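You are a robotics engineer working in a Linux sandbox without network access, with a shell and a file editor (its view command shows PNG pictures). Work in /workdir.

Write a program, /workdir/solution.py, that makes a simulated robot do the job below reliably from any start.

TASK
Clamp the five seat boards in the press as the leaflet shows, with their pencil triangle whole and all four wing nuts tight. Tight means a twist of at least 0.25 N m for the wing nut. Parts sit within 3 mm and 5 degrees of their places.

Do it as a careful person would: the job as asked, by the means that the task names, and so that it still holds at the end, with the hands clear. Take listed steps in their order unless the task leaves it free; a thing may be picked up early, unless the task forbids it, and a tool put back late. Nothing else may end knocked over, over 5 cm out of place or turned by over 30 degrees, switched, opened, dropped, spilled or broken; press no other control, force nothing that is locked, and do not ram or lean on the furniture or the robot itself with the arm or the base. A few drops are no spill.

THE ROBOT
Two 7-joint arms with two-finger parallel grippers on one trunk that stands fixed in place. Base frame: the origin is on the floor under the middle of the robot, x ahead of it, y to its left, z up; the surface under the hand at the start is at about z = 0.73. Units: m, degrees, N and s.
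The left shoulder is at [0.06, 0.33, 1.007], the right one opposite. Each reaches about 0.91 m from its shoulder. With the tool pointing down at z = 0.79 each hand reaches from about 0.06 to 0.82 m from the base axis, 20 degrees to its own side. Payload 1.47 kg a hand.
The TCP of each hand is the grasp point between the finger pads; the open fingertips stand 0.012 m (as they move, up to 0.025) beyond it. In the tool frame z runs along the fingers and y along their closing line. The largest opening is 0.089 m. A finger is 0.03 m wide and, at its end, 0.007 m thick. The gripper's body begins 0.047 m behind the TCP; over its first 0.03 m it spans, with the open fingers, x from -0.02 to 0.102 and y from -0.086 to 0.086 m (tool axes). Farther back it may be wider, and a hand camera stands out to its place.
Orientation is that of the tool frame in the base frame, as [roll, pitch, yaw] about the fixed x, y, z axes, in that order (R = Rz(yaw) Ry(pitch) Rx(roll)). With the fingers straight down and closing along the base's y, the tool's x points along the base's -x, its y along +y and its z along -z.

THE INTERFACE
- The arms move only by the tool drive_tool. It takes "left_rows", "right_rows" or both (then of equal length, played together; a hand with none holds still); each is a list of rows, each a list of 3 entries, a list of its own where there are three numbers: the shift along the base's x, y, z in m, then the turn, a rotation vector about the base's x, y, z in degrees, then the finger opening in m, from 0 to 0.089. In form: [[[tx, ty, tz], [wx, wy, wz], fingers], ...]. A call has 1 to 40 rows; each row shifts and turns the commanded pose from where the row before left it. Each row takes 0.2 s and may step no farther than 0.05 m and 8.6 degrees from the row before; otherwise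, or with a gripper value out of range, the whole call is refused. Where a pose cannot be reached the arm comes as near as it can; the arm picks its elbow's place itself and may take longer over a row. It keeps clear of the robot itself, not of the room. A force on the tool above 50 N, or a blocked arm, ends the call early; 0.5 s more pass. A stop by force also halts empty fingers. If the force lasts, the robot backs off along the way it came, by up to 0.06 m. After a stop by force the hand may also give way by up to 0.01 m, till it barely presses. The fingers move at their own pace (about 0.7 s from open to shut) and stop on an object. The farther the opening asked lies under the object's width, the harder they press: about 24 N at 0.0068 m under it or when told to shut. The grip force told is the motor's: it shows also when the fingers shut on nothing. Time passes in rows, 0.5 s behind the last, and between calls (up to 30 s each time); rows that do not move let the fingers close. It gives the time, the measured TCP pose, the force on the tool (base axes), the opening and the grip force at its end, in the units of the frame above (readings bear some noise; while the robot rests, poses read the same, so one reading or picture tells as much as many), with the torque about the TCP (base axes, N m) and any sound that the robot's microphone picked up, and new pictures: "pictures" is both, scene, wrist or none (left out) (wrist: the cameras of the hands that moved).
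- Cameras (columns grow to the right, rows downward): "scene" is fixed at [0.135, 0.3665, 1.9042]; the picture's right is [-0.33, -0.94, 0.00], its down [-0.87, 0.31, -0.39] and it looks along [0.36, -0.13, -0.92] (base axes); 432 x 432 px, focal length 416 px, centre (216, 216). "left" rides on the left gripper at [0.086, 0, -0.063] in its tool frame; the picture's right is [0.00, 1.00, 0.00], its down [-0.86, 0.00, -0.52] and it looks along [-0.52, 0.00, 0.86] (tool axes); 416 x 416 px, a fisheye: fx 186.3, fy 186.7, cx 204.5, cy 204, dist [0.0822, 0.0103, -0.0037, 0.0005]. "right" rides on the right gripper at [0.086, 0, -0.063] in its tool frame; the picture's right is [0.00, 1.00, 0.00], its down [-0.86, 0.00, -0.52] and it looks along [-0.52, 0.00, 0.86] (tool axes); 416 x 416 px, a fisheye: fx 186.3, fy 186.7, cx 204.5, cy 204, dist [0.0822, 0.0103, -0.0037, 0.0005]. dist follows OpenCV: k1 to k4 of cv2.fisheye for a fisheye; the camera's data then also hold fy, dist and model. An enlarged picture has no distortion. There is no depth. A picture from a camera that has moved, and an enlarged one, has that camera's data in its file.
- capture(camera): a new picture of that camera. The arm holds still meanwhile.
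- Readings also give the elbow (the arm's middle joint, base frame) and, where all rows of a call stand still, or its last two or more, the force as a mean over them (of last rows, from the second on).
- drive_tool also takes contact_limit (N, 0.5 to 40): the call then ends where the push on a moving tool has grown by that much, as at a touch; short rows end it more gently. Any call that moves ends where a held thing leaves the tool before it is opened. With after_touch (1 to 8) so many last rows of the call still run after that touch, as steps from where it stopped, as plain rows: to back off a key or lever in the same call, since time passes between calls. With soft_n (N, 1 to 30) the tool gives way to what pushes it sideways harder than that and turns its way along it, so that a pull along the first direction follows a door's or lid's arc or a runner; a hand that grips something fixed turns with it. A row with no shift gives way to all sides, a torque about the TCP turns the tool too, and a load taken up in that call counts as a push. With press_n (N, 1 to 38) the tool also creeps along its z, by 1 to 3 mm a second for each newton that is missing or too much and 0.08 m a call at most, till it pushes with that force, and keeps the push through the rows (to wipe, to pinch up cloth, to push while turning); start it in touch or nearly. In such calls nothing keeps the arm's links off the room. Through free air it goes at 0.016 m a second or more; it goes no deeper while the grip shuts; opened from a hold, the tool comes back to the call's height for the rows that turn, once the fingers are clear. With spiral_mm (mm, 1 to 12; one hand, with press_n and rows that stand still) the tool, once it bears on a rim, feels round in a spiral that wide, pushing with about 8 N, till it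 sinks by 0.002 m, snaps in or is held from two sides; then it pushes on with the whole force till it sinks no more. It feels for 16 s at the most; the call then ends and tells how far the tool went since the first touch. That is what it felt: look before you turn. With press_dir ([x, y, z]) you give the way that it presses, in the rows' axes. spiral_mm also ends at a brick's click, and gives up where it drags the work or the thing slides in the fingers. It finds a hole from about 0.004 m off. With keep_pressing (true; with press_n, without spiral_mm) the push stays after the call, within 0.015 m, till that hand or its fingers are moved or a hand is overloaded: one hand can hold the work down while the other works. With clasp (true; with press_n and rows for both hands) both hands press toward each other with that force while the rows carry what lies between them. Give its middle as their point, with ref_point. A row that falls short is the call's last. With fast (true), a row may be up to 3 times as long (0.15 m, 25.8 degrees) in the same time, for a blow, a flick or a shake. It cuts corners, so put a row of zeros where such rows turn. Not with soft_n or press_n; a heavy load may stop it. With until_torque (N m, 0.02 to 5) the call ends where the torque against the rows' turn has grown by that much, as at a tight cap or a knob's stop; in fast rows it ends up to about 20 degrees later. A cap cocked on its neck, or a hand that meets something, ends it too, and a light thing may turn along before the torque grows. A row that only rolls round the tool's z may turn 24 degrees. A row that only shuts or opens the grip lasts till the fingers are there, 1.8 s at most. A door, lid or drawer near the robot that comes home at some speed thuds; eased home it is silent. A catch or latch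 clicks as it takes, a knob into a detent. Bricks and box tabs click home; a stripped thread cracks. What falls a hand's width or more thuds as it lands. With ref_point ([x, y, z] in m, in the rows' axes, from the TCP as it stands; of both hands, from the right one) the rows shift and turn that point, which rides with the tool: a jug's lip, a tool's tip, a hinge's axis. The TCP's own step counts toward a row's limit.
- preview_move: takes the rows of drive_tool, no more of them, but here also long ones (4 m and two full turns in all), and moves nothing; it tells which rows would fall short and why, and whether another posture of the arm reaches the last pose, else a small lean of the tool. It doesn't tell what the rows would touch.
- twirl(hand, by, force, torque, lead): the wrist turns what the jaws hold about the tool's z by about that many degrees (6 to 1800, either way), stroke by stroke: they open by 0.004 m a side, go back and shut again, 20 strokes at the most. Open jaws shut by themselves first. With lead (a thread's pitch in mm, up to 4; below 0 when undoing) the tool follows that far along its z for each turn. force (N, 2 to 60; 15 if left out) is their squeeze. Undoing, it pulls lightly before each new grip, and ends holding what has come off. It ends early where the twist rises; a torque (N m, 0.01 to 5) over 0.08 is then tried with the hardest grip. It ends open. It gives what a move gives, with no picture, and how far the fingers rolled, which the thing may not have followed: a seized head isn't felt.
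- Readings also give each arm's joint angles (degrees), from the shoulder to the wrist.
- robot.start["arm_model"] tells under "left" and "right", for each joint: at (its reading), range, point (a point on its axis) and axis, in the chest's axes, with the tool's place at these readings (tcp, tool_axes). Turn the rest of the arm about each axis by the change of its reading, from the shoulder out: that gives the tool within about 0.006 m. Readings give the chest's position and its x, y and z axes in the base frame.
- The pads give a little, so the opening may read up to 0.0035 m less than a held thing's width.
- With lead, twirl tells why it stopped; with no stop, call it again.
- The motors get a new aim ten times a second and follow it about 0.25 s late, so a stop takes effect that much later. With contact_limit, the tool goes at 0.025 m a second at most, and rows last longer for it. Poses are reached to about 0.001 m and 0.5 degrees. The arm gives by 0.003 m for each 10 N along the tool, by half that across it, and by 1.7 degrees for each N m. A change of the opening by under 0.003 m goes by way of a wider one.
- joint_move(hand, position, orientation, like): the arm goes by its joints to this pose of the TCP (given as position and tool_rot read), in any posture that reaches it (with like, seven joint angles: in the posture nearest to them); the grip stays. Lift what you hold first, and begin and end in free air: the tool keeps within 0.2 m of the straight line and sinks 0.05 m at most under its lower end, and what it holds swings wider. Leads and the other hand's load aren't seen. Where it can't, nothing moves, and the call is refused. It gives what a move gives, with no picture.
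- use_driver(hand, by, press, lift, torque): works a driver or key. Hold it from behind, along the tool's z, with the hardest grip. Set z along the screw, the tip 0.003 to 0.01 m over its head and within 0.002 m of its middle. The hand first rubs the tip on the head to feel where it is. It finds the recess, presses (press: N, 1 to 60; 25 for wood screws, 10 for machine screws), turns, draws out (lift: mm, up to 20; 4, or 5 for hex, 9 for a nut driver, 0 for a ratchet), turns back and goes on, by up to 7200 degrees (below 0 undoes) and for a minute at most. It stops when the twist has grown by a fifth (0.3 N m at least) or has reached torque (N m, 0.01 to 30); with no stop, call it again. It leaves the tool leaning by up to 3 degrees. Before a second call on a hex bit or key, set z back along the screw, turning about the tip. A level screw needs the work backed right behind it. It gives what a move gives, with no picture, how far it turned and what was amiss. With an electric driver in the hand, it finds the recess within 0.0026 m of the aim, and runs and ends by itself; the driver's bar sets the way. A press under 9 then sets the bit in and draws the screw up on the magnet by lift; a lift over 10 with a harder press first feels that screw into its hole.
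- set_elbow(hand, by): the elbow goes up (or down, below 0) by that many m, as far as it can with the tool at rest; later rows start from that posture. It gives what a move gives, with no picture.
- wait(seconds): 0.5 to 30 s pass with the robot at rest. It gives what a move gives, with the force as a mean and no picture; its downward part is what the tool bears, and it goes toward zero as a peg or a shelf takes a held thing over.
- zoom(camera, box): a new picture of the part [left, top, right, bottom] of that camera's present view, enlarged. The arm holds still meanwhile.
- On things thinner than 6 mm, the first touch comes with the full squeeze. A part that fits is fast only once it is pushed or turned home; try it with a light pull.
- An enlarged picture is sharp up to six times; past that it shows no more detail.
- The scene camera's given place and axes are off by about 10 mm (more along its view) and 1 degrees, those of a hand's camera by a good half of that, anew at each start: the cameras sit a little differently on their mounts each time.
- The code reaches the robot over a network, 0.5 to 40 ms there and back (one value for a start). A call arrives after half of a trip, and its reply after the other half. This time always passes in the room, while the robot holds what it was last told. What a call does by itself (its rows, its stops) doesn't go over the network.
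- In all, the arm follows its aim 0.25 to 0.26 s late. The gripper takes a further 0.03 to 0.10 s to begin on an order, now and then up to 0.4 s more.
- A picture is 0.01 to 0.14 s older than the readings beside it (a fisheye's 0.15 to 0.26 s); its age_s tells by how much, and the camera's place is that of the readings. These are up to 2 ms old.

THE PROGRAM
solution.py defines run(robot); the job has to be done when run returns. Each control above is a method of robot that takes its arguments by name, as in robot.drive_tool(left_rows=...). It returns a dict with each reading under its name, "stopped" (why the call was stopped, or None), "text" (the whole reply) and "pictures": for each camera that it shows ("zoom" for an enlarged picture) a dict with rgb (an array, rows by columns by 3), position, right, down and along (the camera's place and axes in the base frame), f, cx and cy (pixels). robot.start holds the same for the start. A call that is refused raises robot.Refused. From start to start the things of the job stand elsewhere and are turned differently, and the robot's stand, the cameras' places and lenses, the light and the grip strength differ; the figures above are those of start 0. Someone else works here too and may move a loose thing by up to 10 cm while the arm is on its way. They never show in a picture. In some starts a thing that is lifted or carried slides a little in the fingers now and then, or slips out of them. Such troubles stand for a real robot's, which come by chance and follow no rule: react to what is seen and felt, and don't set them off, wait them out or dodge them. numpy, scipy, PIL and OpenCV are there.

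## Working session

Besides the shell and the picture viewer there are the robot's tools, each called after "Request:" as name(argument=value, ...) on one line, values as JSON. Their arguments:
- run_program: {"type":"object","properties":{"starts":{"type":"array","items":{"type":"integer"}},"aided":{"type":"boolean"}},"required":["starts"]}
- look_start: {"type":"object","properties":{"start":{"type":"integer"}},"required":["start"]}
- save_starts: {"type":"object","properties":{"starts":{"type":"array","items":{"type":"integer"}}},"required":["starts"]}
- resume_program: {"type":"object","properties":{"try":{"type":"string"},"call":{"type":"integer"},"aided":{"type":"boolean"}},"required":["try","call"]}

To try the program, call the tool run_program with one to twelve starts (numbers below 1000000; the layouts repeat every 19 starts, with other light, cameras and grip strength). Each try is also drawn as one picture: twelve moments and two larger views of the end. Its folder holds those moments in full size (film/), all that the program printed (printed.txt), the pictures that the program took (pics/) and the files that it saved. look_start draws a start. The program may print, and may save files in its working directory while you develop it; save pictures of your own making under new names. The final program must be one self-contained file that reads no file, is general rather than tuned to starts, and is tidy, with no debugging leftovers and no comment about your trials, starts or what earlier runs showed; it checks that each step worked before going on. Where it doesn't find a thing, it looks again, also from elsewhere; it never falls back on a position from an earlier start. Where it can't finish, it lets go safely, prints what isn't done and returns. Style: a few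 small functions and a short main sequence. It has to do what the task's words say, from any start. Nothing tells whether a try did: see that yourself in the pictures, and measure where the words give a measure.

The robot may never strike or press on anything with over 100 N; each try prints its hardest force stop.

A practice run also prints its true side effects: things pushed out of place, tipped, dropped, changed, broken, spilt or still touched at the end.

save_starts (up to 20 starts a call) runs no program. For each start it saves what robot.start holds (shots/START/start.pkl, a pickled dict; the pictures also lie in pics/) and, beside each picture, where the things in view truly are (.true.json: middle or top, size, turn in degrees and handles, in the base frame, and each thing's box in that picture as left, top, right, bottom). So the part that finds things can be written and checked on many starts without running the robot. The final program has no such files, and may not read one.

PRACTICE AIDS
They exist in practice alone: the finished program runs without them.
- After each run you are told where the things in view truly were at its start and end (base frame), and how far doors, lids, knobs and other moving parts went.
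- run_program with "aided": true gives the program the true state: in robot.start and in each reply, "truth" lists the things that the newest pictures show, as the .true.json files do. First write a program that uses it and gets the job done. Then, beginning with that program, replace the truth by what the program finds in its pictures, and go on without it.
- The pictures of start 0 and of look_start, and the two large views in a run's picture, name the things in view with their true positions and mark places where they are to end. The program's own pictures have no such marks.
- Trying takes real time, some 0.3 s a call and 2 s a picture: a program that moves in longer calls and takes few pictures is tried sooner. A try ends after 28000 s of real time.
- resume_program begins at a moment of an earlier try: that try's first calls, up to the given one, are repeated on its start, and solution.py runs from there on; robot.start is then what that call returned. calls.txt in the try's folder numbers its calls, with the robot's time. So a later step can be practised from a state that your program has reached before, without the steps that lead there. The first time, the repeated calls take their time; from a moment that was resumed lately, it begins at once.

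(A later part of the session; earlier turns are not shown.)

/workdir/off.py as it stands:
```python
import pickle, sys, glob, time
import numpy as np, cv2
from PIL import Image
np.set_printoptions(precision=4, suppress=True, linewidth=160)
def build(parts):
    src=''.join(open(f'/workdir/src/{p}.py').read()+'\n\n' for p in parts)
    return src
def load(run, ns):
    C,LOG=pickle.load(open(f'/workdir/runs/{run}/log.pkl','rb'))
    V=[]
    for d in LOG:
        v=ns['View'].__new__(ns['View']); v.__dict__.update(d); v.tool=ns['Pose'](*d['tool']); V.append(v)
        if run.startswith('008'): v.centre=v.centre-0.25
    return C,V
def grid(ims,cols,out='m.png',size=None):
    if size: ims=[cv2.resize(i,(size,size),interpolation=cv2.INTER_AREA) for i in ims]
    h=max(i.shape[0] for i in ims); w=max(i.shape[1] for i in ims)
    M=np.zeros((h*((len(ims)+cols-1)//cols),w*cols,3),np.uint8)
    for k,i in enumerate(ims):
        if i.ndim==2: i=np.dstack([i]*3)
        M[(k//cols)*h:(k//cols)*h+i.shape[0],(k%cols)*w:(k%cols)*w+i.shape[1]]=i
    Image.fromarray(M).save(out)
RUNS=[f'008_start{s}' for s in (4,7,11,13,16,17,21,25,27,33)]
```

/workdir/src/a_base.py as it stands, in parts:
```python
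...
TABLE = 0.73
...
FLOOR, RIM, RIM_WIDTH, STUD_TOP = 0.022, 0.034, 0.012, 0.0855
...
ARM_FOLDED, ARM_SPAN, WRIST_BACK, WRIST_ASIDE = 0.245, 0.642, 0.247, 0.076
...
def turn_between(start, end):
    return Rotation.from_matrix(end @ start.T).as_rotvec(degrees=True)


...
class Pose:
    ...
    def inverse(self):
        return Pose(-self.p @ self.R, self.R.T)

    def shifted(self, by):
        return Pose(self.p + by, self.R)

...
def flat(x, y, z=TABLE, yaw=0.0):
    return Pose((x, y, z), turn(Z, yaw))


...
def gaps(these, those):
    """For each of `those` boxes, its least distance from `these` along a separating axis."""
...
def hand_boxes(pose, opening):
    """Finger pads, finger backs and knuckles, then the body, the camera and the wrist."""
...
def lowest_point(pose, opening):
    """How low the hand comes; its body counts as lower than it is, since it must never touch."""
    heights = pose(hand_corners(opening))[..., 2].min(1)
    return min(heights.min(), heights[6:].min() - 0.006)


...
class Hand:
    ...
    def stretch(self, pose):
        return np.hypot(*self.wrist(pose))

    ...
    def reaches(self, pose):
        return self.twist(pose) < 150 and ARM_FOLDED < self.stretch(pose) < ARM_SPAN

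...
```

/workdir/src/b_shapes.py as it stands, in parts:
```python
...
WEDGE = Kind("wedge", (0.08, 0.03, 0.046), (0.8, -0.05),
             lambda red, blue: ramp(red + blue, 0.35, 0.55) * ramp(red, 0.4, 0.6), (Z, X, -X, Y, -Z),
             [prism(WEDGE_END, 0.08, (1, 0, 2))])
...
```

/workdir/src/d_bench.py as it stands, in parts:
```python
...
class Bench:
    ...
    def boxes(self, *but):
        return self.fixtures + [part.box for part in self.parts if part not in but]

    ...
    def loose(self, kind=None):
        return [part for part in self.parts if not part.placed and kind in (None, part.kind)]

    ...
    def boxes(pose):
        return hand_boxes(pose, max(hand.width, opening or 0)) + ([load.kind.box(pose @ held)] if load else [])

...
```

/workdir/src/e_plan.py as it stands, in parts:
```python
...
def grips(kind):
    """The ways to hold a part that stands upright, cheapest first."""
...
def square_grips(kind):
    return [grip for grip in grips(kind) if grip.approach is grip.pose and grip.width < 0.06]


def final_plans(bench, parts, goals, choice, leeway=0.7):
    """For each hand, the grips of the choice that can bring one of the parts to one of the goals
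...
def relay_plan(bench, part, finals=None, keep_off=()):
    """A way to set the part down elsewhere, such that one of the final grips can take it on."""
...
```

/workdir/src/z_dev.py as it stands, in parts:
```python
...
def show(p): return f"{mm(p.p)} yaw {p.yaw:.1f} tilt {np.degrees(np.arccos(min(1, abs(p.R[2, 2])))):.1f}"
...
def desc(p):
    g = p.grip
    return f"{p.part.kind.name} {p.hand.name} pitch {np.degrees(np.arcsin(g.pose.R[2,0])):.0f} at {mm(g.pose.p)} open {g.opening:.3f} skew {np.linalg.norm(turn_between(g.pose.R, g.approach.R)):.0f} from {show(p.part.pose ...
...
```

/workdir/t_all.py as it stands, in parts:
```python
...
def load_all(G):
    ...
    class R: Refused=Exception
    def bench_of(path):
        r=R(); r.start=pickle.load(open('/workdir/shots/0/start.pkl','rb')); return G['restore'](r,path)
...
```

```bash
cd /workdir && cat src/h_lost.py src/i_main.py src/z_dev.py src/x_main.py; cat t_dbg2.py t_plan.py t_all.py
```

```text
# ---------------------------------------------------------------- finding a part that has fallen

class Clues:
    """An enlarged picture, prepared for trying many poses of a part at once."""

    def __init__(self, view, kind, spot):
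        self.view, self.scale = view, view.focal[0] / np.linalg.norm(spot - view.eye)
        soft = cv2.GaussianBlur(np.sqrt(view.rgb.astype(np.float32)), (0, 0), 1)
        slopes = np.stack(np.gradient(soft, axis=(1, 0)), -1)
        strength = np.linalg.norm(slopes @ circle(1, 0, 16)[:8, :2].T, axis=2)
        strength = np.maximum(strength - np.roll(strength, 4, -1), 0)
        self.sharp = (strength / (strength + 0.25)).astype(np.float32)
        self.paint = cv2.GaussianBlur(kind.paint(view, view.rgb.astype(float)), (0, 0), 1)
        edges, rng = kind.edges, np.random.default_rng(0)
        lengthwise = np.abs(unit(edges[:, 1] - edges[:, 0])[:, 0]) > 0.6
        self.edges = np.vstack([rng.permutation(edges[group])[:40] for group in (lengthwise, ~lengthwise)])
        self.skin = rng.permutation(kind.skin)[:24]

    def blur(self, reach):
        radius = reach * self.scale
        wide = maximum_filter(self.sharp, (1 + 2 * int(radius / 2),) * 2 + (1,))
        self.merit = gaussian_filter(wide, (radius / 2, radius / 2, 0))

    def pixels(self, places, turns, points):
        pixels = self.view.project(places[:, None] + points @ turns.swapaxes(1, 2))
        inside = ((pixels > 0) & (pixels < len(self.paint) - 1)).all(-1)
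        return pixels, tuple((pixels.T[::-1] * inside.T + 0.5).astype(int).swapaxes(1, 2)), inside

    def support(self, places, turns):
        """How well the picture's edges and colours bear out each pose."""
        middles, normals = self.edges[:, :2].mean(1), self.edges[:, 2:]
        eyes = ((self.view.eye - places)[:, None] @ turns)[:, 0]
        first, second = [eyes @ n.T > (n * middles).sum(1) for n in normals.swapaxes(0, 1)]
        bend = (normals[:, 0] * normals[:, 1]).sum(1)
        shown = (first != second) | first & ((bend < 0.6) | (bend > 0.9999))
        pixels, index, inside = self.pixels(places, turns, middles)
        along = bearing(self.pixels(places, turns, self.edges[:, 1])[0] - pixels)
        merit = self.merit[(*index, np.round(along / 22.5 + 4).astype(int) % 8)]
        edges = (np.where(inside, merit, 0.25) * shown).sum(1) / np.maximum(shown.sum(1), 8)
        _, index, inside = self.pixels(places, turns, self.skin)
        return edges * (0.25 + 0.75 * np.where(inside, self.paint[index], 0.5).mean(1))


class Relief:
    """The heights of the known things round a spot, studs left out."""

    def __init__(self, spot, boxes):
        self.corner = spot[:2] - 0.4
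        grid = np.stack(np.meshgrid(*(self.corner[:, None] + 0.002 * np.arange(400)), 2, indexing="ij"), -1)
        self.heights = np.full((400, 400), TABLE)
        for box in boxes:
            if box.half[:2].max() > 0.005:
                self.heights = np.maximum(self.heights, box.top(grid[:, :, 0], -0.002))

    def drop(self, kind, places, turns):
        """The heights at which poses of a part come to bear on something."""
        points = kind.edges[::len(kind.edges) // 100 + 1, 0] @ turns.swapaxes(1, 2)
        cells = np.clip((places[:, None, :2] + points[..., :2] - self.corner) / 0.002 + 0.5, 0, 399)
        return (self.heights[tuple(np.moveaxis(cells.astype(int), -1, 0))] - points[..., 2]).max(1)


def likely_poses(views, kind, spot, radius, boxes):
    """Poses of a part that may lie anyhow near a spot: a swarm of guesses climbs towards the
    best agreement with the pictures while it is thinned out."""
    rng, count, length = np.random.default_rng(1), 30000, kind.size[0]
    clues, relief = [Clues(view, kind, spot) for view in views], Relief(spot, boxes)

    def judge(middles, turns):
        """The middles' third number is the part's height over what lies under it."""
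        places = middles - turns @ kind.middle
        places[:, 2] = relief.drop(kind, places, turns) + middles[:, 2]
        return places, np.mean([c.support(places, turns) for c in clues], 0) * (1 - 1.5 * middles[:, 2])

    def jolts(spread, count):
        return Rotation.from_rotvec(rng.normal(size=(count, 3)) * spread, degrees=True).as_matrix()

    middles = spot * (1, 1, 0) + rng.uniform(-radius, radius, (count, 3)) * (1, 1, 0)
    middles[:, 2] = np.maximum(rng.uniform(-0.2, 0.06, count), 0)
    rests = np.array([rest.R for rest in kind.rests[:1] + kind.rests])[rng.integers(len(kind.rests) + 1, size=count)]
    turns = jolts(12 * (rng.random((count, 1)) < 0.5), count) @ jolts(1000 * Z, count) @ rests
    size = np.sqrt(length / 0.044)
    for reach, kept in ((0.005, 500), (0.003, 120), (0.0018, 30), (0.001, 10)):
        for c in clues:
            c.blur(reach * size)
        scores = np.concatenate([judge(middles[k:k + 3000], turns[k:k + 3000])[1]
                                 for k in range(0, len(turns), 3000)])
        best = distinct(middles, turns, scores, kept, 2 * reach * size)
        middles, turns, scores = middles[best], turns[best], scores[best]
        for _ in range(10):
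            brood = 3000 // len(best)
            count = brood * len(best)
            steps = reach * size * rng.uniform(0.2, 1.6, (count, 1))
            near, turned = middles.repeat(brood, 0), turns.repeat(brood, 0)
            near += rng.normal(size=(count, 3)) * steps * (rng.random((count, 3)) < 0.6)
            near[:, 2] = near[:, 2].clip(0, 0.07) * (rng.random(count) < 0.8)
            turned = turned @ jolts(steps * 115 / np.array([kind.size[1], length, length])
                                    * (rng.random((count, 3)) < 0.5), count)
            trials = judge(near, turned)[1].reshape(-1, brood)
            better = trials.max(1) > scores
            chosen = (trials.argmax(1) + brood * np.arange(len(best)))[better]
            middles[better], turns[better], scores[better] = near[chosen], turned[chosen], trials.max(1)[better]
    places = judge(middles, turns)[0]
    return [(Pose(places[k], turns[k]), scores[k]) for k in np.argsort(-scores)[:5]]


def distinct(middles, turns, scores, count, cell):
    """The indices of the best guesses, only one of those that are much alike."""
    order = np.argsort(-scores)
    keys = np.round(np.c_[middles / cell, np.abs(turns[:, 2]) * 2, np.abs(turns[:, 0, 0]) * 3][order])
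    return order[np.sort(np.unique(keys, axis=0, return_index=True)[1])[:count]]


def fitted(views, kind, pose, boxes):
    """Refine the pose of a part that may shift and turn any way. Returns how well it fits, and it."""
    def model(numbers):
        return pose.turned(turn(pose.R @ numbers[3:]), pose(kind.middle)).shifted(numbers[:3])

    spans = np.r_[[0.005] * 3, np.minimum(0.3 / kind.size[[1, 0, 0]], 15)]
    best = model(refine(views, kind.shape, model, np.zeros(6), spans, (0.003, 0.002, 0.0012), boxes))
    return agreement(views, kind.shape, best, boxes), best


def right_way_round(views, kind, pose, boxes):
    """Of the poses in which the part looks the same, the one that its pencil lines bear out,
    or else the one nearest to a good rest."""
    def merit(twin):
        if kind in BOARDS:
            facing = [view for view in views if unit(view.eye - twin.p) @ twin.R[:, 2] > 0.25]
            return max((pencil_shade(view, kind, twin, boxes) for view in facing), default=0.15)
        return max(rest.R[2] @ twin.R[2] - 0.001 * k for k, rest in enumerate(kind.rests))

    return max((pose @ twin for twin in kind.twins()), key=merit)


def hunt(bench, kind, spot, *but):
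    """Look at a spot from three sides for a part that may lie anyhow. Returns its pose or None."""
    hand = min(bench.hands, key=lambda hand: abs(np.linalg.norm(hand.shoulder - spot) - 0.5))
    views, boxes, length = [], bench.boxes(*but), kind.size[0]
    for heading in (-110, 0, 110)[::hand.side]:
        aim_at(bench, hand, spot, heading, 0.24 + 0.35 * length, 25)
        views.append(hand.zoom(circle(0.1 + length / 2, spot, 12)))
    support, score, pose = max(((support, *fitted(views, kind, pose, boxes))
                                for pose, support in likely_poses(views, kind, spot, 0.1, boxes)),
                               key=lambda fit: fit[0] * fit[1])
    if kind is BAR:
        ends = [hand.zoom(end, 12) for end in np.split(kind.box(pose).corners(), 2) if hand.sees(end.mean(0))]
        rolled = [pose.turned(turn(pose.R[:, 0], roll), pose(kind.middle)) for roll in (0, 90)]
        pose = max((fitted(views + ends, kind, guess, boxes) for guess in rolled), key=lambda fit: fit[0])[1]
        log('   rolls', [round(fitted(views + ends, kind, guess, boxes)[0], 2) for guess in rolled], len(ends))
    log('HUNT', kind.name, mm(spot), round(support, 2), round(score, 2), show(pose), save_fit('hunt', views, kind, pose, score))
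    if support < 0.35 or score < (0.55 if kind is NUT else 0.78):
        return None
    part = Part(kind, right_way_round(views, kind, pose, boxes))
    return flat(*part.pose.p[:2], TABLE, part.pose.yaw) if part.lies_on_table() else part.pose


def find_missing(bench, kind, near):
    """Search the table and the press for a part, from a place outwards."""
    spots = [bench.press((x, y, 0.02)) for x in (-0.28, -0.1, 0.08, 0.24) for y in np.arange(-0.54, 0.55, 0.18)
             if x < 0.2 or abs(y) > 0.3]
    for k, spot in enumerate(sorted(spots, key=lambda spot: np.linalg.norm(spot - near))):
        if k in (0, 6):
            find_parts(bench, [kind], surveys()[:5] if k == 0 else surveys()[5:])
        if not bench.missing(kind):
            return
        pose = hunt(bench, kind, spot)
        if pose:
            bench.parts.append(Part(kind, pose, True))


def find_again(bench, part):
    """Bring up to date what is known of a part that may have fallen or been moved."""
    spot = np.r_[part.middle[:2], max(TABLE + 0.02, part.middle[2] * (part.kind.size[0] > 0.1 and part.rest > 0))]
    pose = hunt(bench, part.kind, spot, part)
    bench.handled = None
    if pose is None:
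        bench.parts.remove(part)
        find_missing(bench, part.kind, spot)
    elif part.placed and np.linalg.norm((pose.p - part.pose.p)[:2]) < 0.004 and pose.R[2, 2] > 0.95:
        part.pose = flat(*part.pose.p, pose.yaw)
    else:
        part.pose, part.placed, part.certain = pose, False, True


# ---------------------------------------------------------------- mending

def let_go(bench):
    """Lay down whatever is held, on a free place if there is a way to one, and lift the hands off."""
    hold, bench.hold = bench.hold, None
    if hold:
        part, hand = hold.part, hold.hand
        part.pose = hold.pose
        for poses in free_places(bench, part, part.kind.rests[part.rest]) if hold.holds() else ():
            way = puts(bench, hand, part.kind, hold.grip, poses, bench.boxes(part))
            if way:
                bench.hold = hold if hold.tries else None
                hold.tries -= 1
                travel(bench, hand, hold.tool_for(way[1].shifted(0.025 * Z)), None, part, hold.held)
                hand.feel(hand.pose.shifted(-0.04 * Z), limit=3)
                part.pose, bench.hold = hold.pose, None
                break
    for hand in bench.hands:
        if hand.pose.p[2] < TABLE + 0.16 or hand.opening == 0:
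            hand.fingers(min(hand.width + 0.008, WIDE_OPEN))
            hand.drive(hand.route(within_reach(hand, hand.pose.shifted(0.05 * Z)), step=0.02))


def put_right(bench, part):
    """Make one move that brings a fallen part nearer to lying upright on the table."""
    finals = turning_plans(bench, part) if part.rest else None
    plan = finals and direct_plan(bench, [part], finals)
    if plan:
        log('TURN', desc(plan), show(plan.goal))
        relay(bench, plan)
    elif not bring_nearer(bench, part, finals):
        bench.handled = part
        raise Trouble(f"the {part.kind.name} cannot be taken from where it lies")


def tidy_up(bench):
    """Find the part that was last handled, and lay out whatever has fallen."""
    for _ in range(10):
        if bench.handled:
            find_again(bench, bench.handled)
        for part in bench.loose():
            part.placed = part.kind is not NUT and part.lies_at(bench.goals)
        fallen = [part for part in bench.loose() if not (part.lies_on_table() or part.lies_at(bench.goals))]
        if not fallen:
            return
        put_right(bench, max(fallen, key=lambda part: part.middle[2]))
    raise Trouble("a fallen part does not come to lie upright")


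def at_hand(bench, kind):
    """The parts of a kind that lie ready on the table; they are searched for if there are none."""
    if not bench.loose(kind):
        find_missing(bench, kind, bench.press.p)
        tidy_up(bench)
    if not bench.loose(kind):
        raise Trouble(f"no {kind.name} is found")
    return bench.loose(kind)


def take_stock(bench):
    """Get back to a known state after a trouble."""
    spot = bench.handled.middle if bench.handled else bench.press.p
    tidy_up(bench)
    hand = min(bench.hands, key=lambda hand: abs(np.linalg.norm(hand.shoulder - spot) - 0.5))
    survey(bench, hand, spot)
    find_parts(bench, STOCK, surveys()[:5])
    placed = [part for part in bench.parts if part.placed]
    if placed and all(part.kind in BOARDS for part in placed):
        last = max(placed, key=lambda part: BOARDS.index(part.kind))
        aim_at(bench, bench.hands[0], last.pose.p, 0, 0.3)
        sighted(bench, bench.hands[0], last, 0.015)
# ---------------------------------------------------------------- the job

def attempt(robot, step, *arguments):
    """Run a step. Returns what went wrong, or None."""
    try:
        step(*arguments)
    except (Trouble, robot.Refused) as trouble:
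        log('TROUBLE', trouble, '@', where(trouble))
        return str(trouble)
    return None


def do_job(bench, after_trouble):
    if after_trouble:
        let_go(bench)
    if not all(hand.press for hand in bench.hands):
        get_bearings(bench)
        find_parts(bench, STOCK, surveys())
    elif after_trouble:
        take_stock(bench)
    assemble(bench)


def report(bench, trouble):
    placed = collections.Counter(part.kind for part in bench.parts if part.placed)
    left = [kind.name for kind in (collections.Counter(STOCK) - placed).elements()]
    print(f"Not finished: {trouble}.")
    print(f"Not yet in place: {', '.join(left) or 'nothing'}. The wing nuts are not yet tight.")


def run(robot):
    bench, troubles = Bench(robot), []
    while trouble := attempt(robot, do_job, bench, bool(troubles)):
        troubles.append(trouble)
        if len(troubles) == 40 or troubles[-6:] == [trouble] * 6:
            report(bench, trouble)
            break
    for _ in range(3):
        attempt(robot, let_go, bench)
    for hand in bench.hands:
        attempt(robot, park, bench, hand)
# ---- development hooks
import pickle, time, traceback, os
np.set_printoptions(precision=4, suppress=True, linewidth=200)
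DEV = dict(calls=0, clock=0, truth={}, bench=None, views=[])
LOGF = open('log.txt', 'w'); JOINTS = open('joints.txt', 'w')
def log(*a):
    print(f"[{DEV['calls']} {DEV['clock']:.0f}s]", *a, file=LOGF, flush=True)
class Spy:
    def __init__(self, robot):
        self.r = robot; self.start = robot.start; self.Refused = robot.Refused
    def __getattr__(self, name):
        f = getattr(self.r, name)
        def call(**k):
            out = f(**k); DEV['calls'] += 1; DEV['clock'] = out.get('clock', DEV['clock'])
            T = out.get('truth')
            if T: DEV['last'] = T['things'] if isinstance(T, dict) else T
            if out.get('stopped'): log('   stop:', out['stopped'][:90].replace('the force on the tool changed by as much as was asked', 'touch'))
            if name in ('drive_tool', 'joint_move'):
                h = k.get('hand') or ('left' if 'left_rows' in k else 'right')
                print(DEV['calls'], h, out[h + '_position'], out[h + '_tool_rot'], out[h + '_joint angles'], out[h + '_width'], file=JOINTS, flush=True)
                for line in out['text'].split('\n'):
                    if 'out of reach' in line or 'sound' in line or 'heard' in line: log('   NOTE', line[:200])
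            for key in out:
                if 'sound' in key and out[key]: log('   sound:', out[key])
            return out
        return call
def mm(v): return np.round(np.asarray(v) * 1000, 1).tolist()
def show(p): return f"{mm(p.p)} yaw {p.yaw:.1f} tilt {np.degrees(np.arccos(min(1, abs(p.R[2, 2])))):.1f}"
def drawn(v, shape, pose, boxes=()):
    im = v.rgb.copy()
    e = pose(shape.edges(pose.inverse()(v.eye))); e = e[v.sees(e, boxes).all(1)]
    for a, b in v.project(e):
        cv2.line(im, tuple(((a * .75 + b * .25) * 16).astype(int)), tuple(((a * .25 + b * .75) * 16).astype(int)), (255, 0, 255), 1, cv2.LINE_AA, 4)
    return im
def save_fit(tag, views, kind, pose, score, boxes=()):
    os.makedirs('fits', exist_ok=True)
    im = np.hstack([drawn(v, kind.shape, pose, boxes) for v in views])
    cv2.imwrite(f"fits/{DEV['calls']:04d}_{tag}_{kind.name.replace(' ', '')}_{score:.2f}.jpg", im[..., ::-1])
def hook(name, after):
    f = globals()[name]
    def g(*a, **k):
        out = f(*a, **k); after(out, *a, **k); return out
    globals()[name] = g
def _located(out, views, kind, model, spans, boxes=(), trust=0):
    DEV['views'].append((DEV['calls'], views, kind, out, boxes))
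hook('locate', _located)
def flush_fit(tag):
    if DEV['views']:
        c, views, kind, out, boxes = max([v for v in DEV['views'] if v[2] is DEV['views'][-1][2]], key=lambda v: v[3][1])
        save_fit(tag, views, kind, *out, boxes); DEV['views'].clear()
        return f'{kind.name} {out[1]:.2f} {show(out[0])}'
hook('examine', lambda out, bench, hand, kind, pose: log('examine', flush_fit('ex')))
hook('sighted', lambda out, bench, hand, part, *a, **k: log('sighted', out, flush_fit('si')))
hook('calibrate', lambda out, bench, hand, press: log('calibrate', hand.name, round(out, 2), show(hand.press), mm(hand.mount)))
hook('survey', lambda out, bench, hand, spot, heading=0: log('survey', hand.name, spot, heading, len(bench.parts)))
def dump(bench, name):
    state = dict(parts=[(p.kind.name, p.pose.p, p.pose.R, p.placed) for p in bench.parts],
                 fixtures=[(b.pose.p, b.pose.R, b.half) for b in bench.fixtures], press=(bench.press.p, bench.press.R),
                 hands=[(h.mount, h.press.p, h.press.R, h.shoulder, h.lens.__dict__ | dict(tool=(h.lens.tool.p, h.lens.tool.R))) for h in bench.hands], calls=DEV['calls'])
    os.makedirs('state', exist_ok=True); pickle.dump(state, open(f'state/{name}.pkl', 'wb'))
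def desc(p):
    g = p.grip
    return f"{p.part.kind.name} {p.hand.name} pitch {np.degrees(np.arcsin(g.pose.R[2,0])):.0f} at {mm(g.pose.p)} open {g.opening:.3f} skew {np.linalg.norm(turn_between(g.pose.R, g.approach.R)):.0f} from {show(p.part.pose)}"
def restore(robot, path):
    s = pickle.load(open(path, 'rb')); start = dict(robot.start)
    first = pickle.load(open('/workdir/shots/0/start.pkl', 'rb'))
    start['arm_model'] = first['arm_model']; start['pictures'] = first['pictures']; start.setdefault('chest position', first['chest position'])
    spy = Spy(robot); spy.start = start
    b = Bench(spy); DEV['calls'] = s['calls']; b.press = Pose(*s['press'])
    b.fixtures = [Box(Pose(p, R), -h, h) for p, R, h in s['fixtures']]
    kinds = {k.name: k for k in STOCK}
    for n, p, R, placed in s['parts']:
        b.parts.append(Part(kinds[n], Pose(p, R))); b.parts[-1].placed = placed
    for h, (m, p, R, sh, lens) in zip(b.hands, s['hands']):
        h.mount, h.press, h.shoulder = m, Pose(p, R), sh
        h.lens.__dict__.update(lens); h.lens.tool = Pose(*lens['tool']); h.opening = min(h.width, WIDE_OPEN)
    return b
def where(e):
    bench = DEV['bench']
    if bench.fixtures and all(h.press for h in bench.hands): dump(bench, f"t{DEV['calls']}")
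    print('T', sum(p.placed for p in bench.parts), 'F' if 'forced' in str(e) else 'SLIP' if 'left the tool' in str(e) else str(e).replace('the ', '')[:36], end='; ')
    DEV['n'] = DEV.get('n', 0) + 1
    if DEV['n'] > 16 or DEV['clock'] > 4500: raise RuntimeError('dev cap')
    return ' '.join(f.name for f in traceback.extract_tb(e.__traceback__)[2:])
START = int(os.getcwd().split('start')[-1].split('/')[0]) if 'start' in os.getcwd() else 0
RNG = np.random.default_rng(START)
_drive = Hand.drive
def dropping_drive(self, poses, openings=None, **options):
    hold = DEV['bench'].hold
    if hold and not hasattr(hold, 'fate'):
        hold.fate = RNG.random() < DEV.get('rate', {}).get(hold.part.kind.name.split()[0], 0) and DEV.get('budget', 0) > 0
    if hold and hold.fate and self.opening == 0 and len(poses) > 12 and not options:
        k = max(3, int(RNG.uniform(0.5, 1.0) * len(poses))); hold.fate = False; DEV['budget'] -= 1
        w = self.width + 0.005
        _drive(self, poses[:k + 1], [0] * (k - 1) + [w] * 2)
        _drive(self, [self.pose] * 3, [0] * 3)
        self.stopped = 'the held thing left the tool (forced)'; log('FORCED DROP', show(hold.pose))
        return False
    return _drive(self, poses, openings, **options)
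Hand.drive = dropping_drive
_part_at = part_at
def part_at(bench, kind, goals):
    part = _part_at(bench, kind, goals)
    if not part:
        k = sum(p.placed for p in bench.parts); dump(bench, f'step{k}'); log('STEP', k, kind.name)
    return part
_Bench = Bench
def Bench(robot):
    DEV['bench'] = _Bench(robot); return DEV['bench']
hook('tighten_all', lambda out, bench: (dump(bench, 'end'), print('done', DEV['clock'])))
def _count(*a):
    DEV['hunts'] = DEV.get('hunts', 0) + 1
    if DEV['hunts'] > 28: raise RuntimeError('hunt cap')
hook('hunt', _count)
_run = run
def run(robot):
    if 1000 <= START < 2000:
        DEV.update(budget=7, rate=dict(board=0.2, wedge=0.5, bar=0.4, washer=0.3, wing=0.4))
    try:
        _run(Spy(robot))
    except Exception as e:
        log(traceback.format_exc()); print('ERR', repr(e))
import sys; sys.argv=['x']
from t_plan import *
b=world(15); w=b.loose(WEDGE)[0]; print(w.pose.p,w.pose.yaw,[ (p.kind.name,p.pose.p[:2].round(2)) for p in b.parts if np.linalg.norm(p.pose.p-w.pose.p)<0.3])
h=b.hands[1]; n=0
for g in grips(WEDGE):
    pose=(w.pose @ g.approach)
    if h.reaches(pose):
        B=b.boxes(w); hb=[x for o in (g.width,g.opening) for x in hand_boxes(pose.shifted(.002*Z),o)]; G=gaps(hb,B)
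        print(round(g.cost,1),round(np.degrees(np.arcsin(g.pose.R[2,0]))),g.skew,round(g.width,3),round(g.opening,3),g.pose.p.round(3),G.min().round(4),G.argmin(),round(lowest_point(pose,g.width)-TABLE,3)); n+=1
        if n>14: break
from off import *
exec(build(['a_base','b_shapes','c_map','d_bench','e_plan']))
class Fake:
    def __init__(s,n): s.start=pickle.load(open(f'shots/{n}/start.pkl','rb'))
W=pickle.load(open('worlds.pkl','rb'))
LF={4:(0.1856,-0.0027,0),7:(0.1856,0,0),11:(0.163,0.0225,-3.2),13:(0.1626,0.01,-1.1),16:(0.168,0.023,-4.5),17:(0.188,0,0),2:(0.18,0.005,0.9),6:(0.1665,-0.012,0.2),8:(0.185,0,0),14:(0.18,0.0195,2.4)}
def world(n):
    b=Bench(Fake(n)); w=W[n]; lf=LF.get(n,(0.175,0,0))
    b.set_up(flat(*w['press']),flat(w['press'][0]+lf[0],w['press'][1]+lf[1],yaw=lf[2]))
    for t in w['things']:
        S=t['size']; k={'wedge block':WEDGE,'clamping bar':BAR,'thick washer':WASHER,'wing nut':NUT}.get(t['name']) or BOARDS[BOARD_WIDTHS.index(S[0])]
        b.parts.append(Part(k,flat(*t['centre'][:2],yaw=t['yaw']+(90 if S[1]>S[0] else 0))))
    return b
def places(b):
    P=b.press
    for i,k in enumerate(BOARDS):
        y=0.125-sum(BOARD_WIDTHS[:i])-BOARD_WIDTHS[i]/2
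        yield k,[P@flat(0,y-(0.016 if i==4 else 0.024),FLOOR)],P@flat(0,y,FLOOR)
    yield WEDGE,[P@flat(0,-0.11,FLOOR,a) for a in(0,180)],None
    for x in(0.075,-0.075): yield BAR,[P@flat(x,0,0.04,a) for a in(90,-90)],None
    for k,z in((WASHER,0.066),(NUT,0.083)):
        for x,y in STUDS: yield k,[P@flat(x,y,z,a) for a in range(0,360,10)],None
def desc(p):
    g=p.grip; return f"{p.hand.name[0]}{np.degrees(np.arcsin(g.pose.R[2,0])):.0f}"+(f"s{g.pose.p[0]*1000:.0f}" if p.part.kind.size[0]>0.1 else '')+(f"k{np.linalg.norm(turn_between(g.pose.R, g.approach.R)):.0f}o{g.opening*1000:.0f}" if g.pose is not g.approach else '')+('w' if g.width>0.06 else '')
if __name__=='__main__':
  for n in map(int,sys.argv[1:]):
    b=world(n); out=[]; t0=time.time()
    for k,goals,end in places(b):
        F=final_plans(b,b.loose(k),goals,square_grips(k)); s=k.name[:2]+k.name[-1]+':'
        if not F: out.append(s+'NOFINAL'); continue
        p=direct_plan(b,b.loose(k),F)
        if not p:
            for part in sorted(b.loose(k),key=lambda q:min(np.linalg.norm(q.pose.p-h.shoulder) for h in b.hands)):
                r=relay_plan(b,part,F)
                if r: break
            if r: s+=desc(r)+'>'; part.pose=r.goal; p=direct_plan(b,b.loose(k),F)
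        if p: s+=desc(p); part=p.part; part.pose=end or p.goal
        else: s+=f"**{part.pose.p[:2].round(2)}r{min(np.linalg.norm((part.pose.p-h.shoulder)[:2]) for h in b.hands):.3f}y{part.pose.yaw:.0f}"; part.pose=end or goals[0]
        part.placed=True; out.append(s)
    print(n,f'{time.time()-t0:.0f}s',' '.join(out),flush=True)
from off import *
def load_all(G):
    exec(build(['a_base','b_shapes','c_map','d_bench','e_plan','f_work','g_steps','h_lost']),G)
    src=open('/workdir/src/z_dev.py').read()
    exec(src.replace("open('log.txt', 'w')","open('/dev/null','w')").replace('joints.txt','/dev/null'),G)
    class R: Refused=Exception
    def bench_of(path):
        r=R(); r.start=pickle.load(open('/workdir/shots/0/start.pkl','rb')); return G['restore'](r,path)
    G['bench_of']=bench_of
```

```bash
cd /workdir && ls runs/023_start1003/state runs/020_start34/state runs/021_start34/state && cat > t_15.py <<'E'
from t_all import *
load_all(globals())
import glob
for f in ['runs/023_start1003/state/step5.pkl','runs/021_start34/state/step5.pkl','runs/020_start34/state/step5.pkl','runs/022_start1003/state/step5.pkl']:
    try: b=bench_of(f)
    except Exception as e: print(f,e); continue
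    w=b.loose(WEDGE)[0]; print(f, show(w.pose), b.press.inverse()(b.fixtures[-1].pose.p).round(3))
    goals=[b.press@flat(0,-0.11,FLOOR,a) for a in (0,180)]
    F=final_plans(b,[w],goals,square_grips(WEDGE))
    r=relay_plan(b,w,F); print(r and desc(r))
    h=b.hands[1]; n=0
    for g in grips(WEDGE):
        pose=(w.pose @ g.approach)
        if h.reaches(pose):
            B=b.boxes(w); hb=[x for o in (g.width,g.opening) for x in hand_boxes(pose.shifted(.002*Z),o)]; G=gaps(hb,B)
            if G.min()>-0.004:
              print(round(g.cost,1),round(np.degrees(np.arcsin(g.pose.R[2,0]))),round(np.linalg.norm(turn_between(g.pose.R, g.approach.R))),round(g.width,3),round(g.opening,3),g.pose.p.round(3),G.min().round(4),G.argmin(),round(lowest_point(pose,g.width)-TABLE,3)); n+=1
            if n>8: break
E
python t_15.py
```

```text
runs/020_start34/state:
step0.pkl
step1.pkl

runs/021_start34/state:
step0.pkl
step1.pkl
step2.pkl
step3.pkl
step4.pkl
step5.pkl
step6.pkl

runs/023_start1003/state:
step0.pkl
step1.pkl
step10.pkl
step11.pkl
step12.pkl
step13.pkl
step14.pkl
step15.pkl
step2.pkl
step3.pkl
step4.pkl
step5.pkl
step6.pkl
step7.pkl
step8.pkl
step9.pkl
t101.pkl
t1615.pkl
t1930.pkl
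t2247.pkl
t303.pkl
t383.pkl
t407.pkl
t437.pkl
t509.pkl
t527.pkl
t608.pkl
t652.pkl
t695.pkl
t734.pkl
t757.pkl
runs/023_start1003/state/step5.pkl [514.3, -252.1, 730.0] yaw 91.4 tilt 0.0 [0.288 0.004 0.002]
wedge right pitch 0 at [-0.0, -0.0, 52.4] open 0.048 skew 0 from [514.3, -252.1, 730.0] yaw 91.4 tilt 0.0
0.0 0 0 0.03 0.048 [0.    0.    0.052] 0.0097 18 0.028
0.0 0 0 0.03 0.048 [-0.    -0.     0.052] 0.0097 18 0.028
0.2 0 0 0.03 0.048 [0.02  0.    0.052] 0.008 18 0.028
0.2 0 0 0.03 0.048 [-0.02   0.     0.052] 0.0245 18 0.028
0.2 0 0 0.03 0.048 [-0.02  -0.     0.052] 0.0245 18 0.028
0.2 0 0 0.03 0.048 [ 0.02  -0.     0.052] 0.008 18 0.028
0.3 8 0 0.03 0.048 [0.004 0.    0.054] 0.0131 18 0.028
0.3 -8 0 0.03 0.048 [-0.004  0.     0.054] 0.0142 18 0.028
0.3 8 0 0.03 0.048 [-0.004 -0.     0.054] 0.0142 18 0.028
runs/021_start34/state/step5.pkl [902.3, -127.8, 730.0] yaw 136.8 tilt 0.0 [0.287 0.002 0.002]
None
6.0 53 34 0.03 0.075 [ 0.011 -0.     0.055] -0.0032 9 0.028
6.3 53 34 0.03 0.066 [ 0.011 -0.     0.055] -0.0032 9 0.028
6.6 60 34 0.03 0.068 [ 0.014 -0.     0.054] -0.0022 9 0.028
runs/020_start34/state/step5.pkl [Errno 2] No such file or directory: 'runs/020_start34/state/step5.pkl'
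runs/022_start1003/state/step5.pkl [Errno 2] No such file or directory: 'runs/022_start1003/state/step5.pkl'
```

```bash
cd /workdir && grep -n -i "wedge\|DRAG\|TROUBLE" runs/021_start34/log.txt | cut -c1-220 | head -40; echo ----; grep -n -i "wedge\|DRAG\|TROUBLE" runs/023_start1003/log.txt | cut -c1-220 | head -40; ls runs/021_start34 runs/021_start34/film
```

```text
31:[84 98s] examine wedge 0.94 [902.1, -128.1, 730.0] yaw 136.9 tilt 0.0
88:[155 155s] sighted True wedge 0.99 [902.3, -127.8, 730.0] yaw 136.8 tilt 0.0
120:[222 231s] DRAG board 2 [819.5, 497.4, 730.0] yaw -80.3 tilt 0.0 [-48.8, -10.8, 0.0] 16.0
123:[230 241s]    dragged [-44.6, -9.1, -0.2] [3.  0.9 5.6]
125:[234 242s] DRAG board 2 [774.4, 487.5, 730.0] yaw -82.9 tilt 0.0 [-48.8, -10.8, 0.0] 8.0
129:[241 250s]    dragged [-45.3, -8.1, -0.2] [1.4 0.6 6.2]
181:[374 418s] STEP 5 set_wedge
182:[374 418s] RELAY wedge right pitch 40 at [25.9, -0.0, 57.0] open 0.070 skew 34 from [902.3, -127.8, 730.0] yaw 136.8 tilt 0.0 [460.0, 80.0, 730.0] yaw 120.0 tilt 0.0
185:[379 430s] sighted True wedge 1.00 [900.8, -127.4, 730.0] yaw 136.6 tilt 0.0
186:[382 433s] sighted True wedge 1.00 [900.3, -127.4, 730.0] yaw 136.5 tilt 0.0
187:[387 453s]    in hand 0.32 [1.5, -2.5, -2.8] [-0.    5.31  0.  ] moved 1.2 wedge 0.32 [460.8, 78.4, 752.9] yaw 120.2 tilt 5.0
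190:[392 458s] sighted True wedge 1.00 [467.3, 72.9, 730.0] yaw 120.4 tilt 0.0
191:[392 458s] TAKE wedge left pitch 0 at [-0.0, -0.0, 52.4] open 0.048 skew 0 from [467.3, 72.9, 730.0] yaw 120.4 tilt 0.0 [645.3, 36.7, 752.0] yaw -180.0 tilt 0.0
194:[397 469s] sighted True wedge 1.00 [467.4, 71.6, 730.0] yaw 120.8 tilt 0.0
195:[400 472s] sighted True wedge 1.00 [467.3, 71.3, 730.0] yaw 120.8 tilt 0.0
196:[405 484s]    in hand 0.73 [-0.2, -0.0, 0.3] [ 0.   -0.52 -0.  ] moved 0.5 wedge 0.73 [645.7, 38.0, 795.4] yaw -179.7 tilt 0.5
198:[411 492s] sighted True wedge 1.00 [645.8, 36.9, 752.0] yaw -179.8 tilt 0.0
221:[444 583s] TROUBLE the bar does not go into its place ['    ~~~~^^^^^^^^^^^^^^', '  File "solution.py", line 1397, in lay_bar', '    put_in(bench, BAR, goals, over_stud)[1].placed = True', '    ~~~~~~^^^^^^^^^^^^^^^^
230:    raise Trouble(f"the {kind.name} does not go into its place")
231:<run_path>.Trouble: the bar does not go into its place
----
9:[58 81s] examine wedge 0.38 [742.2, 296.6, 730.0] yaw 90.5 tilt 0.0
30:[84 102s] examine wedge 0.98 [901.6, -128.1, 730.0] yaw 136.7 tilt 0.0
42:[101 121s] TROUBLE the left hand was stopped: the held thing left the tool (forced) @ assemble lay_board put_in into_tray bring travel move
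67:[171 211s] DRAG board 2 [819.6, 497.8, 730.0] yaw -80.3 tilt 0.0 [-48.8, -10.8, 0.0] 16.0
71:[179 223s]    dragged [-44.4, -10.7, -0.3] [3.1 0.4 5.9]
73:[183 225s] DRAG board 2 [775.4, 489.1, 730.0] yaw -78.9 tilt 0.0 [-48.8, -10.8, 0.0] 8.0
77:[190 233s]    dragged [-45.5, -10.7, 0.0] [2.7 0.9 6.1]
120:[303 378s] TROUBLE the board 5 is not in the fingers @ assemble lay_board put_in check
144:[376 461s] STEP 5 wedge
145:[376 461s] RELAY wedge right pitch 47 at [28.8, -0.0, 56.3] open 0.055 skew 24 from [901.6, -128.1, 730.0] yaw 136.7 tilt 0.0 [460.0, 80.0, 730.0] yaw 120.0 tilt 0.0
148:[381 473s] sighted True wedge 0.97 [901.1, -128.3, 730.0] yaw 136.7 tilt 0.0
150:[383 476s] TROUBLE something is in the way of the wedge @ assemble lay put_in fetch <genexpr> bring_nearer relay take
151:[395 493s] HUNT wedge [901.1, -128.3, 750.0] 0.64 0.96 [900.4, -129.1, 731.0] yaw 138.6 tilt 0.7 None
152:[398 505s] sighted True wedge 0.88 [900.3, -129.0, 730.0] yaw 138.4 tilt 0.0
155:[402 513s] STEP 5 wedge
156:[402 513s] RELAY wedge right pitch 67 at [37.0, -0.0, 52.3] open 0.055 skew 24 from [900.3, -129.0, 730.0] yaw 138.4 tilt 0.0 [460.0, 80.0, 730.0] yaw 120.0 tilt 0.0
157:[405 522s] sighted True wedge 0.85 [900.2, -129.4, 730.0] yaw 138.7 tilt 0.0
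159:[407 524s] TROUBLE something is in the way of the wedge @ assemble lay put_in fetch <genexpr> bring_nearer relay take
160:[419 541s] HUNT wedge [900.2, -129.4, 750.0] 0.61 0.93 [900.3, -131.0, 730.2] yaw -39.3 tilt 1.4 None
161:[422 554s] sighted True wedge 0.93 [899.5, -131.6, 730.0] yaw -39.4 tilt 0.0
166:[427 564s] STEP 5 wedge
167:[427 564s] RELAY wedge right pitch 53 at [-31.4, 0.0, 41.5] open 0.064 skew 24 from [899.5, -131.6, 730.0] yaw -39.4 tilt 0.0 [460.0, 80.0, 730.0] yaw -60.0 tilt 0.0
168:[430 573s] sighted True wedge 0.89 [898.6, -133.1, 730.0] yaw -39.1 tilt 0.0
169:[433 576s] sighted True wedge 1.00 [899.4, -132.6, 730.0] yaw -39.2 tilt 0.0
171:[437 590s] TROUBLE the right hand was stopped: the held thing left the tool (forced) @ assemble lay put_in fetch <genexpr> bring_nearer relay set_down bring travel move
172:[449 609s] HUNT wedge [487.0, -243.1, 750.0] 0.71 0.95 [514.5, -251.3, 730.8] yaw 91.6 tilt 0.6 None
176:[455 622s] sighted True wedge 0.76 [514.3, -252.1, 730.0] yaw 91.4 tilt 0.0
179:[459 628s] STEP 5 wedge
180:[459 628s] TAKE wedge right pitch 0 at [0.0, 0.0, 52.4] open 0.048 skew 0 from [514.3, -252.1, 730.0] yaw 91.4 tilt 0.0 [645.7, 36.9, 752.0] yaw 0.1 tilt 0.0
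181:[462 636s] sighted True wedge 1.00 [515.2, -252.5, 730.0] yaw 91.3 tilt 0.0
182:[465 639s] sighted True wedge 1.00 [515.2, -251.8, 730.0] yaw 91.2 tilt 0.0
183:[468 648s]    in hand 0.64 [0.7, -0.0, 0.9] [-0.   0.6  0. ] moved 0.5 wedge 0.64 [645.7, 36.0, 796.2] yaw -0.2 tilt 0.6
185:[473 655s] sighted True wedge 0.98 [644.6, 36.0, 752.0] yaw -0.2 tilt 0.0
203:[509 727s] TROUBLE the right hand was stopped: the held thing left the tool (forced) @ assemble lay put_in over_stud bring travel move
208:[527 770s] TROUBLE the bar is not in the fingers @ take_stock tidy_up put_right relay take check
248:[608 911s] TROUBLE the right hand was stopped: the held thing left the tool (forced) @ assemble lay put_in fetch <genexpr> bring_nearer relay set_down bring travel move
268:[652 994s] TROUBLE the right hand was stopped: the held thing left the tool (forced) @ assemble lay put_in fetch <genexpr> bring_nearer relay set_down bring travel move
289:[695 1063s] TROUBLE the left hand was stopped: stopped in row 24 (left hand): the held thing left the tool; the commanded pose is now the measured one @ assemble screw_on start_nut bring travel move
297:[734 1152s] TROUBLE the right hand was stopped: the held thing left the tool (forced) @ take_stock tidy_up put_right relay set_down bring travel move
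305:[757 1201s] TROUBLE the right hand was stopped: the held thing left the tool (forced) @ take_stock tidy_up put_right bring_nearer <genexpr> bring_nearer relay set_down bring travel move
runs/021_start34:
calls.txt
film
film.png
fits
joints.txt
log.txt
pics
printed.txt
solution.py
state

runs/021_start34/film:
00_0s.png
01_27s.png
02_55s.png
03_79s.png
04_105s.png
05_139s.png
06_184s.png
07_235s.png
08_301s.png
09_374s.png
10_469s.png
11_583s.png
```

```bash
cd /workdir && cat > t_15.py <<'E'
from t_all import *
load_all(globals())
import glob
for f in ['runs/021_start34/state/step5.pkl','runs/023_start1003/state/step4.pkl']:
    try: b=bench_of(f)
    except Exception as e: print(f,e); continue
    w=b.loose(WEDGE)[0]; print(f, show(w.pose), b.press.p, b.press.inverse()(b.fixtures[-1].pose.p).round(3), b.hands[1].shoulder)
    goals=[b.press@flat(0,-0.11,FLOOR,a) for a in (0,180)]
    F=final_plans(b,[w],goals,square_grips(WEDGE))
    r=relay_plan(b,w,F); print(r and desc(r))
    h=b.hands[1]; n=0
    for g in grips(WEDGE):
        pose=(w.pose @ g.approach)
        if h.stretch(pose)<ARM_SPAN+0.012 and g.opening-g.width>0 :
            B=b.boxes(w); hb=[x for o in (g.width,g.opening) for x in hand_boxes(pose.shifted(.002*Z),o)]; G=gaps(hb,B)
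            if G.min()>-0.006:
              k=np.argmin([gaps([x],B).min() for x in hb])
              print(round(g.cost,1),round(np.degrees(np.arcsin(g.pose.R[2,0]))),round(np.linalg.norm(turn_between(g.pose.R, g.approach.R))),round(g.width,3),round(g.opening,3),g.pose.p.round(3),G.min().round(4),G.argmin(),k,round(lowest_point(pose,g.width)-TABLE,3), 'stretch',h.stretch(pose).round(3)); n+=1
            if n>28: break
E
python t_15.py
```

```text
runs/021_start34/state/step5.pkl [902.3, -127.8, 730.0] yaw 136.8 tilt 0.0 [0.6452 0.1467 0.73  ] [0.287 0.002 0.002] [ 0.0599 -0.3299  1.0071]
None
4.3 60 0 0.08 0.089 [0.    0.006 0.049] 0.007 21 11 0.028 stretch 0.649
4.5 67 0 0.08 0.089 [0.    0.008 0.049] 0.0067 21 11 0.022 stretch 0.644
4.7 60 0 0.08 0.089 [0.    0.006 0.035] -0.0035 21 11 0.014 stretch 0.651
4.9 67 0 0.08 0.089 [0.    0.008 0.035] -0.005 21 11 0.008 stretch 0.647
5.8 47 34 0.03 0.074 [ 0.009 -0.     0.056] -0.0054 9 5 0.028 stretch 0.646
6.0 53 34 0.03 0.075 [ 0.011 -0.     0.055] -0.0032 9 5 0.028 stretch 0.638
6.1 47 34 0.03 0.065 [ 0.009 -0.     0.056] -0.0054 9 5 0.028 stretch 0.646
6.1 40 34 0.03 0.066 [ 0.026 -0.     0.057] -0.0048 9 13 0.028 stretch 0.649
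6.3 53 34 0.03 0.066 [ 0.011 -0.     0.055] -0.0032 9 5 0.028 stretch 0.638
6.6 60 34 0.03 0.068 [ 0.014 -0.     0.054] -0.0022 9 13 0.028 stretch 0.632
runs/023_start1003/state/step4.pkl [901.6, -128.1, 730.0] yaw 136.7 tilt 0.0 [0.6455 0.1469 0.73  ] [0.288 0.004 0.002] [ 0.0601 -0.3299  1.007 ]
None
4.3 60 0 0.08 0.089 [0.    0.006 0.049] 0.0166 22 7 0.028 stretch 0.647
4.5 67 0 0.08 0.089 [0.    0.008 0.049] 0.0087 22 7 0.022 stretch 0.643
4.7 60 0 0.08 0.089 [0.    0.006 0.035] 0.0081 22 7 0.014 stretch 0.65
4.9 67 0 0.08 0.089 [0.    0.008 0.035] 0.0037 22 6 0.008 stretch 0.646
5.1 47 24 0.03 0.056 [ 0.029 -0.     0.056] -0.0036 9 13 0.028 stretch 0.648
5.3 53 24 0.03 0.055 [ 0.031 -0.     0.055] -0.0044 9 13 0.028 stretch 0.64
5.6 60 24 0.03 0.054 [ 0.034 -0.     0.054] -0.0053 9 13 0.028 stretch 0.633
5.8 47 34 0.03 0.074 [ 0.009 -0.     0.056] -0.0035 9 5 0.028 stretch 0.645
6.0 53 34 0.03 0.075 [ 0.011 -0.     0.055] -0.0013 9 5 0.028 stretch 0.637
6.1 47 34 0.03 0.065 [ 0.009 -0.     0.056] -0.0035 9 5 0.028 stretch 0.645
6.1 40 34 0.03 0.066 [ 0.026 -0.     0.057] -0.0022 9 13 0.028 stretch 0.648
6.2 60 34 0.03 0.077 [ 0.014 -0.     0.054] -0.004 9 13 0.028 stretch 0.632
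6.3 53 34 0.03 0.066 [ 0.011 -0.     0.055] -0.0013 9 5 0.028 stretch 0.637
6.4 47 34 0.03 0.065 [ 0.029 -0.     0.056] -0.0039 9 13 0.028 stretch 0.635
6.5 40 34 0.03 0.069 [ 0.026 -0.     0.043] -0.0043 9 13 0.014 stretch 0.649
6.6 60 34 0.03 0.068 [ 0.014 -0.     0.054] -0.0002 9 5 0.028 stretch 0.632
6.6 53 34 0.03 0.063 [ 0.031 -0.     0.055] -0.0042 9 13 0.028 stretch 0.627
6.8 47 34 0.03 0.068 [ 0.029 -0.     0.042] -0.0048 9 13 0.014 stretch 0.636
6.8 67 34 0.03 0.071 [ 0.017 -0.     0.052] -0.0043 9 13 0.025 stretch 0.629
6.8 60 34 0.03 0.062 [ 0.034 -0.     0.054] -0.0046 9 13 0.028 stretch 0.62
7.0 53 34 0.03 0.066 [ 0.031 -0.     0.041] -0.0052 9 13 0.014 stretch 0.628
7.0 67 34 0.03 0.06 [ 0.037 -0.     0.052] -0.0049 9 13 0.025 stretch 0.616
7.2 60 34 0.03 0.065 [ 0.034 -0.     0.04 ] -0.0056 9 13 0.014 stretch 0.622
```

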